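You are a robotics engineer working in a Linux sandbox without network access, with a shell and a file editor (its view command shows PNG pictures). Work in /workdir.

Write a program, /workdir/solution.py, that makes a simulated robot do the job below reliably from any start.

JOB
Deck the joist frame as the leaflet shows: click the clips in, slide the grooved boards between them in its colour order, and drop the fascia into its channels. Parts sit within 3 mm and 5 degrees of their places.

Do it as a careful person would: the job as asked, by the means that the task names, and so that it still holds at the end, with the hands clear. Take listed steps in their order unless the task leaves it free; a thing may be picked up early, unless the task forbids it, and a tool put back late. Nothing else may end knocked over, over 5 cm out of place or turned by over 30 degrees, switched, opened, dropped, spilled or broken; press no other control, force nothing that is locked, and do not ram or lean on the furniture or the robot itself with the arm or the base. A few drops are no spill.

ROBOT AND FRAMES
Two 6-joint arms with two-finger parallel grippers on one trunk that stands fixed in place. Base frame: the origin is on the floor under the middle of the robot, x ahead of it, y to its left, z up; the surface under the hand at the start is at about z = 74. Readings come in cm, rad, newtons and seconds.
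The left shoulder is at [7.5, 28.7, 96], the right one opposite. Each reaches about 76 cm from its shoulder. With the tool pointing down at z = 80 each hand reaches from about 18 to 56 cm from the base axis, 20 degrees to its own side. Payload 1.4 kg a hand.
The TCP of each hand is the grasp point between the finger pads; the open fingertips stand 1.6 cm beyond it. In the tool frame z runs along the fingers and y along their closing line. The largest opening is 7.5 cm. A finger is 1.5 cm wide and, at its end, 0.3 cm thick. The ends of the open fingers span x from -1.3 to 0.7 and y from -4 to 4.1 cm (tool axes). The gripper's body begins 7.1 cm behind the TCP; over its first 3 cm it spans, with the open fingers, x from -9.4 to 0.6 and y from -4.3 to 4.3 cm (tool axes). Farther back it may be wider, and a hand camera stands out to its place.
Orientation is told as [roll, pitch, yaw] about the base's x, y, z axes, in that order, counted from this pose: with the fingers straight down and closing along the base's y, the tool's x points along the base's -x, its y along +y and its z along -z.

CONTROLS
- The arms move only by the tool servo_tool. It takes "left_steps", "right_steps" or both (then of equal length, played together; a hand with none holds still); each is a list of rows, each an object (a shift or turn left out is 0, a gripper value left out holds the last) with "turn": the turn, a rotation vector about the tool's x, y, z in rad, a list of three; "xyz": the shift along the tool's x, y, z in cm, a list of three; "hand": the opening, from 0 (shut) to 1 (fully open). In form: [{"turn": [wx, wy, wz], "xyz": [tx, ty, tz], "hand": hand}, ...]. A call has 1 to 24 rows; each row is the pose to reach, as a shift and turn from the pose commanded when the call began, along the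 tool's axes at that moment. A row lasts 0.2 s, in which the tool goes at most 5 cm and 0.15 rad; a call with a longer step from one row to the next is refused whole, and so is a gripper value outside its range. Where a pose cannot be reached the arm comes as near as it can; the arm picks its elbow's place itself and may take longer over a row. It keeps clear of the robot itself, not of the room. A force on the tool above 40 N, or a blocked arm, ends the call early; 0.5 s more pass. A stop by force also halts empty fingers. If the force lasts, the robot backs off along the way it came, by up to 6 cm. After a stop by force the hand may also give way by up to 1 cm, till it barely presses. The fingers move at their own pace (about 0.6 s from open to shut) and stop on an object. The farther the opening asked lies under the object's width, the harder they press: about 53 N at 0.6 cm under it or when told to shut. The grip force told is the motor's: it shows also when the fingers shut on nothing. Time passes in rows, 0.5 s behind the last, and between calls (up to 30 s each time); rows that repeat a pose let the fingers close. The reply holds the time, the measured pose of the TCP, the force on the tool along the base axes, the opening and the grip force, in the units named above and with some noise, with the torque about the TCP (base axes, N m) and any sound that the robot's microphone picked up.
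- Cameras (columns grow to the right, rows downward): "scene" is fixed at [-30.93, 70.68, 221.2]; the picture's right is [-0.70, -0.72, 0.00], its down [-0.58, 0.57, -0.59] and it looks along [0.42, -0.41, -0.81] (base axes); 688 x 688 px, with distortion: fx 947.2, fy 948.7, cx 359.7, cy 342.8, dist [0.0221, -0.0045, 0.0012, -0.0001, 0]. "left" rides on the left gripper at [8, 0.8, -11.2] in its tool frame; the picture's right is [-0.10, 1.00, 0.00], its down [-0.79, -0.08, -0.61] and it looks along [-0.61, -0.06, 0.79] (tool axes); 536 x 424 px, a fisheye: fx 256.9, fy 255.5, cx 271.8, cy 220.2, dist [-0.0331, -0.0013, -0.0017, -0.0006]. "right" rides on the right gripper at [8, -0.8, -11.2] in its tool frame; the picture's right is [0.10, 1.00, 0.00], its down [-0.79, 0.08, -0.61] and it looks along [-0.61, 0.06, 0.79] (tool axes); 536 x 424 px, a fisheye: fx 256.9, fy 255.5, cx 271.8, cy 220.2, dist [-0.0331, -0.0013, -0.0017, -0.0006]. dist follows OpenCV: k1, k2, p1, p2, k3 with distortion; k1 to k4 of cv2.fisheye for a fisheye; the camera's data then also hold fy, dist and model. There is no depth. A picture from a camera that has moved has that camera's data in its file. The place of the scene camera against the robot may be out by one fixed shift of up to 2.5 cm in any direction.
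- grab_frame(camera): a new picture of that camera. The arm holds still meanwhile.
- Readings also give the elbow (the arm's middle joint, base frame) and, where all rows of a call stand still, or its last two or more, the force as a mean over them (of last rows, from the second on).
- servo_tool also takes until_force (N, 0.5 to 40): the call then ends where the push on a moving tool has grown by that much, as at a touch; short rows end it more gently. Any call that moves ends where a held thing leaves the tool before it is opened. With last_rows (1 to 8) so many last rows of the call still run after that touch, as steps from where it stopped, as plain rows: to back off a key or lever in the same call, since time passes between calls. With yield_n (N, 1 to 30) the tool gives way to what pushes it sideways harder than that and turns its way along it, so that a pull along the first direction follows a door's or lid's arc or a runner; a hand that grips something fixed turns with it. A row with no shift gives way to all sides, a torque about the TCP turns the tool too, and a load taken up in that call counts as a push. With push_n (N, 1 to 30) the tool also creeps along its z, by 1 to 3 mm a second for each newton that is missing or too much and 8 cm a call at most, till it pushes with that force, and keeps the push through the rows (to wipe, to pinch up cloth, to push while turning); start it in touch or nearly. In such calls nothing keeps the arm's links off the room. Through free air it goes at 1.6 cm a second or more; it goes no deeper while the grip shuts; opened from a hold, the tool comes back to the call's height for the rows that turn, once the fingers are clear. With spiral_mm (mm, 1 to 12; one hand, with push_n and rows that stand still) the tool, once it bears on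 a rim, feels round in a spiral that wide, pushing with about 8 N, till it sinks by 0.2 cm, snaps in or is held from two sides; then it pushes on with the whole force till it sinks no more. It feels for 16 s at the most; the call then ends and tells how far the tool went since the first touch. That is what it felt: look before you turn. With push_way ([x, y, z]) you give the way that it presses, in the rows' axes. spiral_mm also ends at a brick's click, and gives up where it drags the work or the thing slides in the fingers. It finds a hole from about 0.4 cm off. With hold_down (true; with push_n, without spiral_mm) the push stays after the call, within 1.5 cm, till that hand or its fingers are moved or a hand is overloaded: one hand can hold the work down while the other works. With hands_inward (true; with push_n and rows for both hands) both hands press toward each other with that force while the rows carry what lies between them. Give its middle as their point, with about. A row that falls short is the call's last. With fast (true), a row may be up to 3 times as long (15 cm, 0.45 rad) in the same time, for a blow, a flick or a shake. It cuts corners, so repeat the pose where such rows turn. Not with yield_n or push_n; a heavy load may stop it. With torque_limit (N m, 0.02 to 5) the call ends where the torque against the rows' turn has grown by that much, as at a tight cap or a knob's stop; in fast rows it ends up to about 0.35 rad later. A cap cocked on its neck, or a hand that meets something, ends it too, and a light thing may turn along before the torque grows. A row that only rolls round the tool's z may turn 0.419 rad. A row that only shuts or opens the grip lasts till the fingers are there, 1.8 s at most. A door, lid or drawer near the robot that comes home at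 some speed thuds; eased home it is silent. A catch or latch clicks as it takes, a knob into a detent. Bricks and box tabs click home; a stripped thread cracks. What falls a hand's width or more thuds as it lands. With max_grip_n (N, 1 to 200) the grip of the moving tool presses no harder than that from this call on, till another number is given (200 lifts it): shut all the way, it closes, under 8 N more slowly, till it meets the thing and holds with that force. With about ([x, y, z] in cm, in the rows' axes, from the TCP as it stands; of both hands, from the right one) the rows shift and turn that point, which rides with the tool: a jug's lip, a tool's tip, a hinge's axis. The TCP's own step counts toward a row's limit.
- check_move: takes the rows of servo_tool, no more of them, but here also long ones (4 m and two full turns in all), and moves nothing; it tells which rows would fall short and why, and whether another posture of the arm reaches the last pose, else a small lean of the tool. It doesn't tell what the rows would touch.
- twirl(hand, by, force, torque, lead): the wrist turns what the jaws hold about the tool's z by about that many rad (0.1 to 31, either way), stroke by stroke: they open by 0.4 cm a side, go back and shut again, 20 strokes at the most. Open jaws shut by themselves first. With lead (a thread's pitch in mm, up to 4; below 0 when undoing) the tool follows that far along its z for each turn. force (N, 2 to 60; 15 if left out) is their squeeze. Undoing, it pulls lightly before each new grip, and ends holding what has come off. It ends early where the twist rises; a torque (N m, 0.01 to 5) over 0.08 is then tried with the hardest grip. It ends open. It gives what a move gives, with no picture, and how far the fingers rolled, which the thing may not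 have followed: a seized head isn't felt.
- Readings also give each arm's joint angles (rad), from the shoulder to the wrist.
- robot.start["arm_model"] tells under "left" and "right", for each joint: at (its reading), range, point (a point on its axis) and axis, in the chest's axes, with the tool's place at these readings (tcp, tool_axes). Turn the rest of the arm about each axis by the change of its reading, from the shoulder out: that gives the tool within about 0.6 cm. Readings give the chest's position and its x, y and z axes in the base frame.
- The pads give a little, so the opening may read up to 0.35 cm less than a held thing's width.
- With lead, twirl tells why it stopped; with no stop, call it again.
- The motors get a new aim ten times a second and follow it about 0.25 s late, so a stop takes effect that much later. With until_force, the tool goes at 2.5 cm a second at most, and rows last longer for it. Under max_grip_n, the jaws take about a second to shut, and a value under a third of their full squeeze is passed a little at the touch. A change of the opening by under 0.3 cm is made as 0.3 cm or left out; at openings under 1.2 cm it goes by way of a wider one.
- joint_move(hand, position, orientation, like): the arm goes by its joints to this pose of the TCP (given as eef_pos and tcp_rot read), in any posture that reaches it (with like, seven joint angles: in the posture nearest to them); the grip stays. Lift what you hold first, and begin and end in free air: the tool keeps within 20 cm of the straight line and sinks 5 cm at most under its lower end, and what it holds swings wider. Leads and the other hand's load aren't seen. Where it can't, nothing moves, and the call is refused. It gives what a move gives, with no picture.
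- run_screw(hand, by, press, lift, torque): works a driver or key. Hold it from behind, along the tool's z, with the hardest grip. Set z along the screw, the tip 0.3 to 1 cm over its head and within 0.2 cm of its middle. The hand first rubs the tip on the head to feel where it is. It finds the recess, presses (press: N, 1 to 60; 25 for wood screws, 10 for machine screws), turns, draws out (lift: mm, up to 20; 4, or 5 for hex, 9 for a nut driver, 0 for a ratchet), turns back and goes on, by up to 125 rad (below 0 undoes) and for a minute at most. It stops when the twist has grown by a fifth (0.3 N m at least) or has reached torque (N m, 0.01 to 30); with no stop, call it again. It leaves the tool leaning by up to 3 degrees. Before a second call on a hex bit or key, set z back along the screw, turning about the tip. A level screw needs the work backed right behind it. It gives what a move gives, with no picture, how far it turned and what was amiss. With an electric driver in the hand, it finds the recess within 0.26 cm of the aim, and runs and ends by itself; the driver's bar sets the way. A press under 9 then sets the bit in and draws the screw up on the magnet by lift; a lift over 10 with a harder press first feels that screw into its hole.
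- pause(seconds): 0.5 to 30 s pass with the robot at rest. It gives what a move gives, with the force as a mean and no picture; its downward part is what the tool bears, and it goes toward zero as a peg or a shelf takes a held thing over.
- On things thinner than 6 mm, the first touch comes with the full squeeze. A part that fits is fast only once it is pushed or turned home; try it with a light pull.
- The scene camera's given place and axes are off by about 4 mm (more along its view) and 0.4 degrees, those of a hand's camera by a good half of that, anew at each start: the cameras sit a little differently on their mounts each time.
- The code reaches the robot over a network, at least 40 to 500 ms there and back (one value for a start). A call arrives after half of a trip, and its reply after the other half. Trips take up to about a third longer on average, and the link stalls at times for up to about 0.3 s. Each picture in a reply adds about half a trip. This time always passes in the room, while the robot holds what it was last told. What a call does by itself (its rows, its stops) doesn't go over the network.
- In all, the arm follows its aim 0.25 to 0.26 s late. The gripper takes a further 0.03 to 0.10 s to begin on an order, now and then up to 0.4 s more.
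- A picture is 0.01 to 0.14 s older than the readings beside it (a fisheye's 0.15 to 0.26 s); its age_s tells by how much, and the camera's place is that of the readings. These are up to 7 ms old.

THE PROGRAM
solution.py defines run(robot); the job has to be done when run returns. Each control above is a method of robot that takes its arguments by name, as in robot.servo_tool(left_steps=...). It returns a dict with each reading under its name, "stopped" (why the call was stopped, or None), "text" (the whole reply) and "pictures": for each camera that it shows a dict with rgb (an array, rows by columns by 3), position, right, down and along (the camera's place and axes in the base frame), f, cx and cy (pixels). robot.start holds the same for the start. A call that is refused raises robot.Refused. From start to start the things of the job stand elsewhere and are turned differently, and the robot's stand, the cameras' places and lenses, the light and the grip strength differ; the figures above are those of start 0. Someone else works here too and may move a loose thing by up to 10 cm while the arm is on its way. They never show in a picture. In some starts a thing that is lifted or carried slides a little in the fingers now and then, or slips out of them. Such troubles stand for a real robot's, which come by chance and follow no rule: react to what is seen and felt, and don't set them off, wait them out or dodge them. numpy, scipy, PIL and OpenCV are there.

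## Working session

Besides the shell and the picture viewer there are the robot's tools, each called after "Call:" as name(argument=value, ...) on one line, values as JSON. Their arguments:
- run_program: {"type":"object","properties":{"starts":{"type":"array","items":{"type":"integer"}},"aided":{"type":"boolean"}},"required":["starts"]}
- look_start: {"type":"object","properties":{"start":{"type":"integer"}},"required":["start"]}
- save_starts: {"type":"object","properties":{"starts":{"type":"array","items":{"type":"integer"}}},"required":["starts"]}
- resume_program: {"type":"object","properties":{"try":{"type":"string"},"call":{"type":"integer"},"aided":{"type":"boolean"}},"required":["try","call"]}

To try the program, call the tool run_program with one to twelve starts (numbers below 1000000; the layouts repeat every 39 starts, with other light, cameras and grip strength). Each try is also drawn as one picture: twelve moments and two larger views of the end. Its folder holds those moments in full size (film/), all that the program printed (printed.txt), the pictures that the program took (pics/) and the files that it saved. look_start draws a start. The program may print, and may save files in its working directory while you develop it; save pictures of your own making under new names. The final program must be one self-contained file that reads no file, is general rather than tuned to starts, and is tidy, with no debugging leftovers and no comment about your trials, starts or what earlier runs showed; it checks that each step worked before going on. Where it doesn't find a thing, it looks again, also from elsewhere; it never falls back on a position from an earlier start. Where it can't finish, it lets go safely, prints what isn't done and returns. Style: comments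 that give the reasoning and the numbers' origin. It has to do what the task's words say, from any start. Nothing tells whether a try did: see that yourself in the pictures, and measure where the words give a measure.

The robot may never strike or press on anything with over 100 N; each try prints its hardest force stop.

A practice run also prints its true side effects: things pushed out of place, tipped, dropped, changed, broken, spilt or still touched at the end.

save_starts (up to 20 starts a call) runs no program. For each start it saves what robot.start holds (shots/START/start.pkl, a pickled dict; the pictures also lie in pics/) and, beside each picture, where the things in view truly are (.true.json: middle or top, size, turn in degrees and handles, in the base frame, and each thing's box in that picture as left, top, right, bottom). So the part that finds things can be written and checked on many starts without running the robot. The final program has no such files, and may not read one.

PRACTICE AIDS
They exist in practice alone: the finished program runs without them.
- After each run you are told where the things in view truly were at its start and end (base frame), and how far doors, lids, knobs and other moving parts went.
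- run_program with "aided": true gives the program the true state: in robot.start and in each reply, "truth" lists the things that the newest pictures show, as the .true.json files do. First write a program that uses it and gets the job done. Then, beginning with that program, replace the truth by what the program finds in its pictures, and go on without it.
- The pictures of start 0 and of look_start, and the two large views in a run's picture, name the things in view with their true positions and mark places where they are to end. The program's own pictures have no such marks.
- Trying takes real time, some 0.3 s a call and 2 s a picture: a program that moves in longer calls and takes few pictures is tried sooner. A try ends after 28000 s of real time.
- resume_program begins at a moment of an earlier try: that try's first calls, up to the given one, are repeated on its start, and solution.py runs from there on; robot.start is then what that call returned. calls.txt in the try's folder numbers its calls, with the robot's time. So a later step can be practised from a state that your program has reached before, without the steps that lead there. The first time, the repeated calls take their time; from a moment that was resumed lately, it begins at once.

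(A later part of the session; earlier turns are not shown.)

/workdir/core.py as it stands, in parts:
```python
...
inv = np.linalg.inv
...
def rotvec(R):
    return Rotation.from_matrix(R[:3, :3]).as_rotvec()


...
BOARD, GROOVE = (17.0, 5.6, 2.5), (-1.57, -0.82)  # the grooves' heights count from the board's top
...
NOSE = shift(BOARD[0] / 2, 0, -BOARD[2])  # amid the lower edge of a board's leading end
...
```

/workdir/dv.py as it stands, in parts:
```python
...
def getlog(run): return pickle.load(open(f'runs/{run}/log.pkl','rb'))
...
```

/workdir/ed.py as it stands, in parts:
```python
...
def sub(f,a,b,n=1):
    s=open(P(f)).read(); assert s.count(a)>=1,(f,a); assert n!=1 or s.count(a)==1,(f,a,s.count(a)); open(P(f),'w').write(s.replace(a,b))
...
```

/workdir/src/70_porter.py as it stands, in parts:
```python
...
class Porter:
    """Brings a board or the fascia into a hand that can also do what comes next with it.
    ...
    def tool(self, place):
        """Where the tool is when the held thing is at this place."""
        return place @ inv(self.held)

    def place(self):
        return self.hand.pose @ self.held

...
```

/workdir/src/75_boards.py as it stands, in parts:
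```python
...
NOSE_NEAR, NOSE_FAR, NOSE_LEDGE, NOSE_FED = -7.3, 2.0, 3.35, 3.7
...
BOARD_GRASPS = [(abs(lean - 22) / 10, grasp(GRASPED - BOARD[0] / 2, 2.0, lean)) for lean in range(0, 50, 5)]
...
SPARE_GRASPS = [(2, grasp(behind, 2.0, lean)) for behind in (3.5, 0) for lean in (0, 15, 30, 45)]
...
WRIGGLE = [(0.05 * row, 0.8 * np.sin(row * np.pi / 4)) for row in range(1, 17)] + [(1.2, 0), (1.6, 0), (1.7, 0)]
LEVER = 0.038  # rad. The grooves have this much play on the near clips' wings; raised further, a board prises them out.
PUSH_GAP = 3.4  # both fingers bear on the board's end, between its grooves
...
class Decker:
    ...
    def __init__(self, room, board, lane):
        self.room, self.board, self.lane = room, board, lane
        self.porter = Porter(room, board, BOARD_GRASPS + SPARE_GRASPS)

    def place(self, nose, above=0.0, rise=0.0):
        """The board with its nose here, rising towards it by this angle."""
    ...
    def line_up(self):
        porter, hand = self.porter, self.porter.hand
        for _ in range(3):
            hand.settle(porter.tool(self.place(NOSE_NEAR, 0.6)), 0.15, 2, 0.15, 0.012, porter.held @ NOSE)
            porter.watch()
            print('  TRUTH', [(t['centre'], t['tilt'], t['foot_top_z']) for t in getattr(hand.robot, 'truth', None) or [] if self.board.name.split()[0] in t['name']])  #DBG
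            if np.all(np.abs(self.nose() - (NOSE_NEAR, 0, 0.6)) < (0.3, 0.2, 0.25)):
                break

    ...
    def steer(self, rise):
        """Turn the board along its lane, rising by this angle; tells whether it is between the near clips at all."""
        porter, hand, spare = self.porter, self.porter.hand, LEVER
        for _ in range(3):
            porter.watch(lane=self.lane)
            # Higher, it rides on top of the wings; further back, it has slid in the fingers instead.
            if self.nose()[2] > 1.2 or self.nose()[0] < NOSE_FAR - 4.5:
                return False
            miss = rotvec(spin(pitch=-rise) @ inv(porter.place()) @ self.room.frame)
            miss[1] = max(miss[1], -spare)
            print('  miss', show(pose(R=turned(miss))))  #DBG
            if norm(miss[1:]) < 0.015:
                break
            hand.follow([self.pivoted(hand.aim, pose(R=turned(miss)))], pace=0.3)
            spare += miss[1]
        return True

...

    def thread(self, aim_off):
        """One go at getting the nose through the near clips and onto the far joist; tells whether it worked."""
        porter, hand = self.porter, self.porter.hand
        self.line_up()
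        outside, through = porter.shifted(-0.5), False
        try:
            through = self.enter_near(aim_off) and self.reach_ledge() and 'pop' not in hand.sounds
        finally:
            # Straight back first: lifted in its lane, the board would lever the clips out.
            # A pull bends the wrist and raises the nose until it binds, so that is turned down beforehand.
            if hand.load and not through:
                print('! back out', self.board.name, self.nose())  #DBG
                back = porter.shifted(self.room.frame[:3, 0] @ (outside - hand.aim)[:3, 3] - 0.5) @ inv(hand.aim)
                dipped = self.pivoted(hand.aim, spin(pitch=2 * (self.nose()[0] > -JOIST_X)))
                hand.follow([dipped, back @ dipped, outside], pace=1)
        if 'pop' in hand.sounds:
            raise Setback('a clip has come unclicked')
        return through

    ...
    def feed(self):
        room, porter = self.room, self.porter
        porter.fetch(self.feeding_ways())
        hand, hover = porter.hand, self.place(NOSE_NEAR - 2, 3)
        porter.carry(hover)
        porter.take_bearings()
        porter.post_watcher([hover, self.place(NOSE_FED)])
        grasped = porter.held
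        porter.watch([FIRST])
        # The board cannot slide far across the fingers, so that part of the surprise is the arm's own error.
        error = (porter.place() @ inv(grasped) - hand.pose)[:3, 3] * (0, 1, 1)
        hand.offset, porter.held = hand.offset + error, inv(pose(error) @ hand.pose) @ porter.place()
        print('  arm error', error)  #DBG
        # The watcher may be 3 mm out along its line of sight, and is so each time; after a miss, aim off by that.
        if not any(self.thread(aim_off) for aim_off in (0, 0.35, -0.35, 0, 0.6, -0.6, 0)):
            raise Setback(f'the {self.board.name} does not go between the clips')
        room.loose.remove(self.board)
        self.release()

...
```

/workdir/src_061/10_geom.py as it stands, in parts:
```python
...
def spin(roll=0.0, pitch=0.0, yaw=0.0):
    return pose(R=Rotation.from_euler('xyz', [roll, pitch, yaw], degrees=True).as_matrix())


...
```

View /workdir/v/a.png

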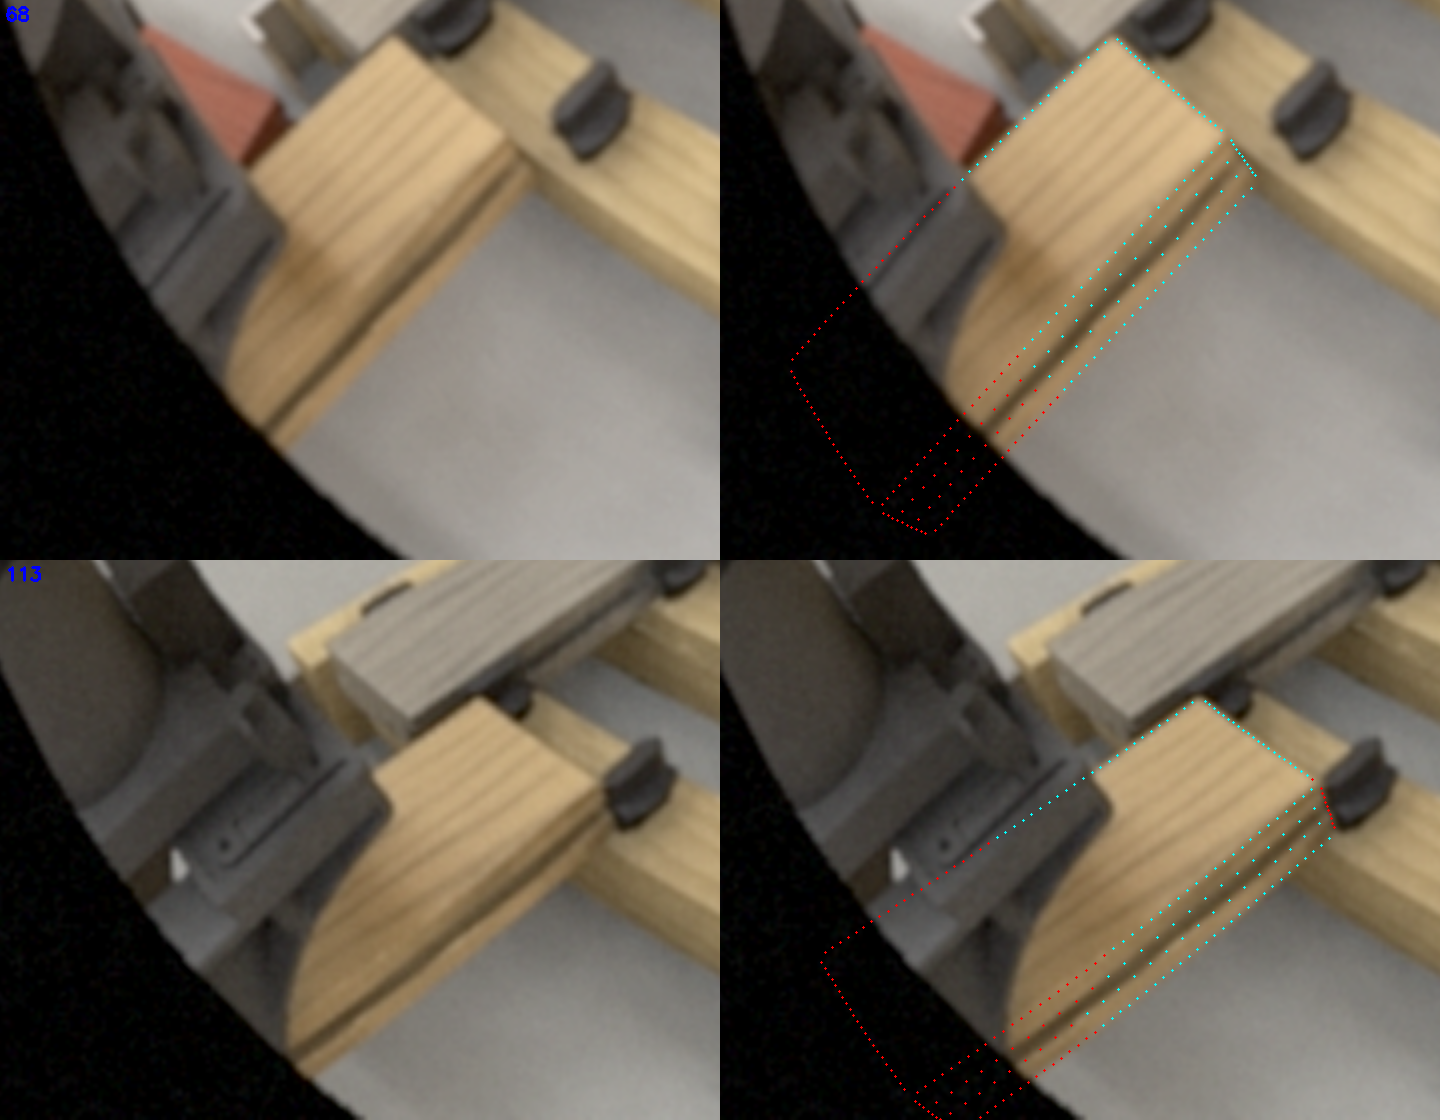

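```bash
cd /workdir && cat > q27.py <<'P'
from dv import *
import glob, collections
rows=[]
for d in sorted(glob.glob('runs/05[0-3]_start*')+glob.glob('runs/06[23]_start*')):
    try: L=getlog(d[5:])
    except Exception: continue
    for i,l in enumerate(L):
        if l.get('size')!=BOARD or 'held' not in l or not l.get('truth'): continue
        T=inv(l['frame'])@l['camera']@l['held']
        nose=(T@NOSE)[:3,3]
        if not(-8.2<nose[0]<-5.5 and -0.3<nose[2]<1.3): continue
        t=[t for t in l['truth'] if l['name'].split()[0] in t['name'] and 'grooved' in t['name']]
        if not t or abs(t[0]['centre'][0]-(l['frame']@T)[0,3])>2: continue
        t=t[0]; r,p,_=np.degrees(rotvec(T))
        rows.append((d[5:],l['name'],l['side'],r,p,t['tilt'],t['foot_top_z'][1]-t['foot_top_z'][0]-2.5))
pickle.dump(rows,open('roll.pkl','wb'))
rng=np.random.default_rng(0)
G=collections.defaultdict(list)
for r in rows: G[r[:3]].append(r[3:])
# per (run, board) posterior over (roll bias, pitch bias)
bs=np.arange(-4,4.01,.25); cs=np.arange(-2,2.01,.25)
post={}
for k,v in G.items():
    ll=np.zeros((len(bs),len(cs)))
    for r,p,t,rg in v:
        R=r-bs[:,None,None]+rng.normal(0,.3,200); Pp=p-cs[None,:,None]+rng.normal(0,.25,200)
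        tl=np.hypot(R,Pp); g=17*np.abs(np.radians(Pp))+5.6*np.abs(np.radians(R))
        ll+=np.log(((np.abs(tl-t)<.5)*np.exp(-.5*((g-rg)/.05)**2)).mean(2)+1e-3)
    post[k]=np.exp(ll-ll.max())
for name in ('grey board','beige board','red board'):
    for side in ('right','left'):
        ks=[k for k in post if k[1:]==(name,side)]
        if not ks: continue
        best=max((sum(np.log((post[k]*(w/w.sum())).sum()) for k in ks),b,s,c,sc) for b in np.arange(-2,2.1,.25) for s in (.4,.6,.8,1,1.3,1.6) for c in (-.5,-.25,0,.25,.5) for sc in (.25,.5,.75) for w in [np.exp(-.5*((bs[:,None]-b)/s)**2-.5*((cs[None]-c)/sc)**2)])
        print(name,side,len(ks),'roll bias %.2f sd %.1f pitch bias %.2f sd %.2f'%best[1:])
P
python q27.py
```

```text
grey board right 63 roll bias 0.25 sd 0.4 pitch bias -0.25 sd 0.50
beige board right 63 roll bias 1.00 sd 0.4 pitch bias -0.25 sd 0.25
red board right 51 roll bias 0.50 sd 0.4 pitch bias -0.25 sd 0.50
red board left 12 roll bias -0.75 sd 0.4 pitch bias -0.50 sd 0.25
```

```bash
cd /workdir && cp src_061/70_porter.py src_061/75_boards.py src/ && python - <<'P'
from ed import *
sub('75_boards','''LEVER = 0.038''','''# The watcher may be 3 mm out along its line of sight, and sees a level board leaning away from it by 0.7 degrees, give
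# or take one. It errs alike each time, so each go aims off differently: sideways (cm) and by such a lean (degrees).
AIMS_OFF = [(0, 0.7), (0.3, 1.8), (-0.3, 0.7), (0, 1.8), (0, -0.4), (0.6, 0.7), (-0.6, 0.7)]
LEVER = 0.038''')
sub('75_boards','''        self.porter = Porter(room, board, BOARD_GRASPS + SPARE_GRASPS)
''','''        self.porter = Porter(room, board, BOARD_GRASPS + SPARE_GRASPS)
        self.roll = 0.0  # that at which the watcher sees the board when it is level
''')
sub('75_boards','''porter.tool(self.place(NOSE_NEAR, 0.6)), 0.15''','''porter.tool(self.place(NOSE_NEAR, 0.6) @ spin(self.roll)), 0.15''')
sub('75_boards','''rotvec(spin(pitch=-rise) @ inv(porter.place())''','''rotvec(spin(self.roll, -rise) @ inv(porter.place())''')
sub('75_boards','''    def thread(self, aim_off):''','''    def thread(self, aim_off, lean):''')
sub('75_boards','''        porter, hand = self.porter, self.porter.hand
        self.line_up()
''','''        porter, hand = self.porter, self.porter.hand
        self.roll = lean * porter.watcher.hand.mirror
        self.line_up()
''')
sub('75_boards','''        # The watcher may be 3 mm out along its line of sight, and is so each time; after a miss, aim off by that.
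        if not any(self.thread(aim_off) for aim_off in (0, 0.35, -0.35, 0, 0.6, -0.6, 0)):''','''        if not any(self.thread(*aims) for aims in AIMS_OFF):''')
P
grep -n "def spin" -A5 src/10_geom.py; grep -n "stopped on its way" -B14 runs/063_start248/trace.txt | cut -c1-330 | grep -v "watch\|   pic"
```

```text
45:def spin(roll=0.0, pitch=0.0, yaw=0.0):
46-    return pose(R=Rotation.from_euler('xyz', [roll, pitch, yaw], degrees=True).as_matrix())
47-
48-
49-def tool_at(p, lean=0.0, yaw=0.0):
50-    """Tool pose with the fingers leaning forward from the vertical by `lean`."""
1055-   r t=966.7 n=6 at [28.72  5.51 77.3 ] lag [ 0.26 -0.02  1.31] F [ 0.4 -1.9  7.4] gap 1.95/0  
1056-   r t=968.3 n=4 at [28.59  5.45 77.31] lag [1.16 0.83 1.32] F [ 2.1 -0.4  6.5] gap 1.95/0  
1057-   r t=970.6 n=7 at [27.95  5.2  77.31] lag [1.8  1.77 1.32] F [1.6 2.3 3.7] gap 1.95/0  
1058-   r t=972.4 n=5 at [27.34  4.54 77.27] lag [1.82 2.04 1.28] F [1.7 2.  3.5] gap 1.95/0  
1059-   r t=973.6 n=2 at [27.24  4.38 77.27] lag [1.75 2.15 1.28] F [1.6 1.9 2.3] gap 1.95/0  
1060-   r t=975.2 n=4 at [27.34  4.37 77.28] lag [0.45 0.42 1.29] F [-1.7 -3.4  7.5] gap 1.95/0  
1061-   r t=977.6 n=8 at [26.84  3.66 81.59] lag [-0.05 -0.29 -0.4 ] F [ 0.3 -0.5 -0.7] gap 1.95/0  
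1063-   frame 0.97/60 offset [ 0.22  0.3  -0.13] twist [ 0.75 -1.91  1.69]
1064-   fascia 0.99/129 moved [-0.35  0.08 -0.23] [-0.41 -0.1   1.02]
1065-   at [27.64  5.33 75.6 ] [  0.     0.   -88.76] twist [ 0.75 -1.91  1.69]
1066-TIP left -2.0 -90 10
1067-   r t=983.5 n=22 at [ 28.3  -44.88 102.07] lag [0.3  0.12 0.07] F [ 0.2  1.5 -1.2] gap 1.95/0  
1068-   l t=988.1 n=22 at [22.18  5.08 84.35] lag [-0.01  0.35  3.59] F [ 0.5 -1.2  0.7] gap 0.0/37  ["left hand out of reach, approached as far as the arm can: row 19 (row 19: the arm would meet the robot's body; short by 0.7 cm and 0.0 rad)"]
1069:Setback: the left arm was stopped on its way.
1070:! 989.9 983.5 the left arm was stopped on its way
1071-   l t=994.9 n=21 at [ 30.99  26.69 101.91] lag [-0.01 -0.31 -0.09] F [-0.6  0.2 -0.5] gap 0.0/37  
1072-   l t=996.7 n=3 at [ 30.96  26.66 101.93] lag [-0.04 -0.34 -0.07] F [-0.2  0.4 -0.8] gap 7.45/0  
1073-   r t=999.4 n=9 at [ 30.93 -26.8  102.14] lag [-0.07  0.2   0.14] F [-0.6 -0.6 -0.2] gap 1.95/0  
1074-   r t=1001.1 n=3 at [ 30.94 -26.85 102.13] lag [-0.06  0.15  0.13] F [-0.1  0.  -0.4] gap 7.5/0  
1077-   frame 0.96/173 offset [ 0.16 -0.19  0.49] twist [-1.12 -2.49 -0.71]
1078-   frame 0.99/163 offset [0.08 0.27 0.1 ] twist [-0.02 -2.05  1.72]
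1079-   review fascia [1. 1.]
1080-   review clip holder [1. 1.]
1081-TIP right -2.0 90 10
1082-   l t=1004.9 n=9 at [ 28.06  44.69 102.18] lag [ 0.06 -0.31  0.18] F [ 0.4 -0.3 -0.4] gap 7.45/0  
1083-   r t=1009.7 n=22 at [22.41  5.31 83.76] lag [0.22 0.06 3.  ] F [-0.9 -4.2  0.6] gap 0.0/39  ["right hand out of reach, approached as far as the arm can: row 20 (row 20: the arm would meet the robot's body; short by 2.9 cm and 0.0 rad)"]
1084:Setback: the right arm was stopped on its way.
1085:! 1004.9 1011.6 the right arm was stopped on its way
```

```bash
cd /workdir && sed -i 's/sees a level board leaning away from it by 0.7 degrees/sees a level board leaning towards it by 0.7 degrees/' src/75_boards.py && ./build.sh x8.py
```

```text
(no output)
```

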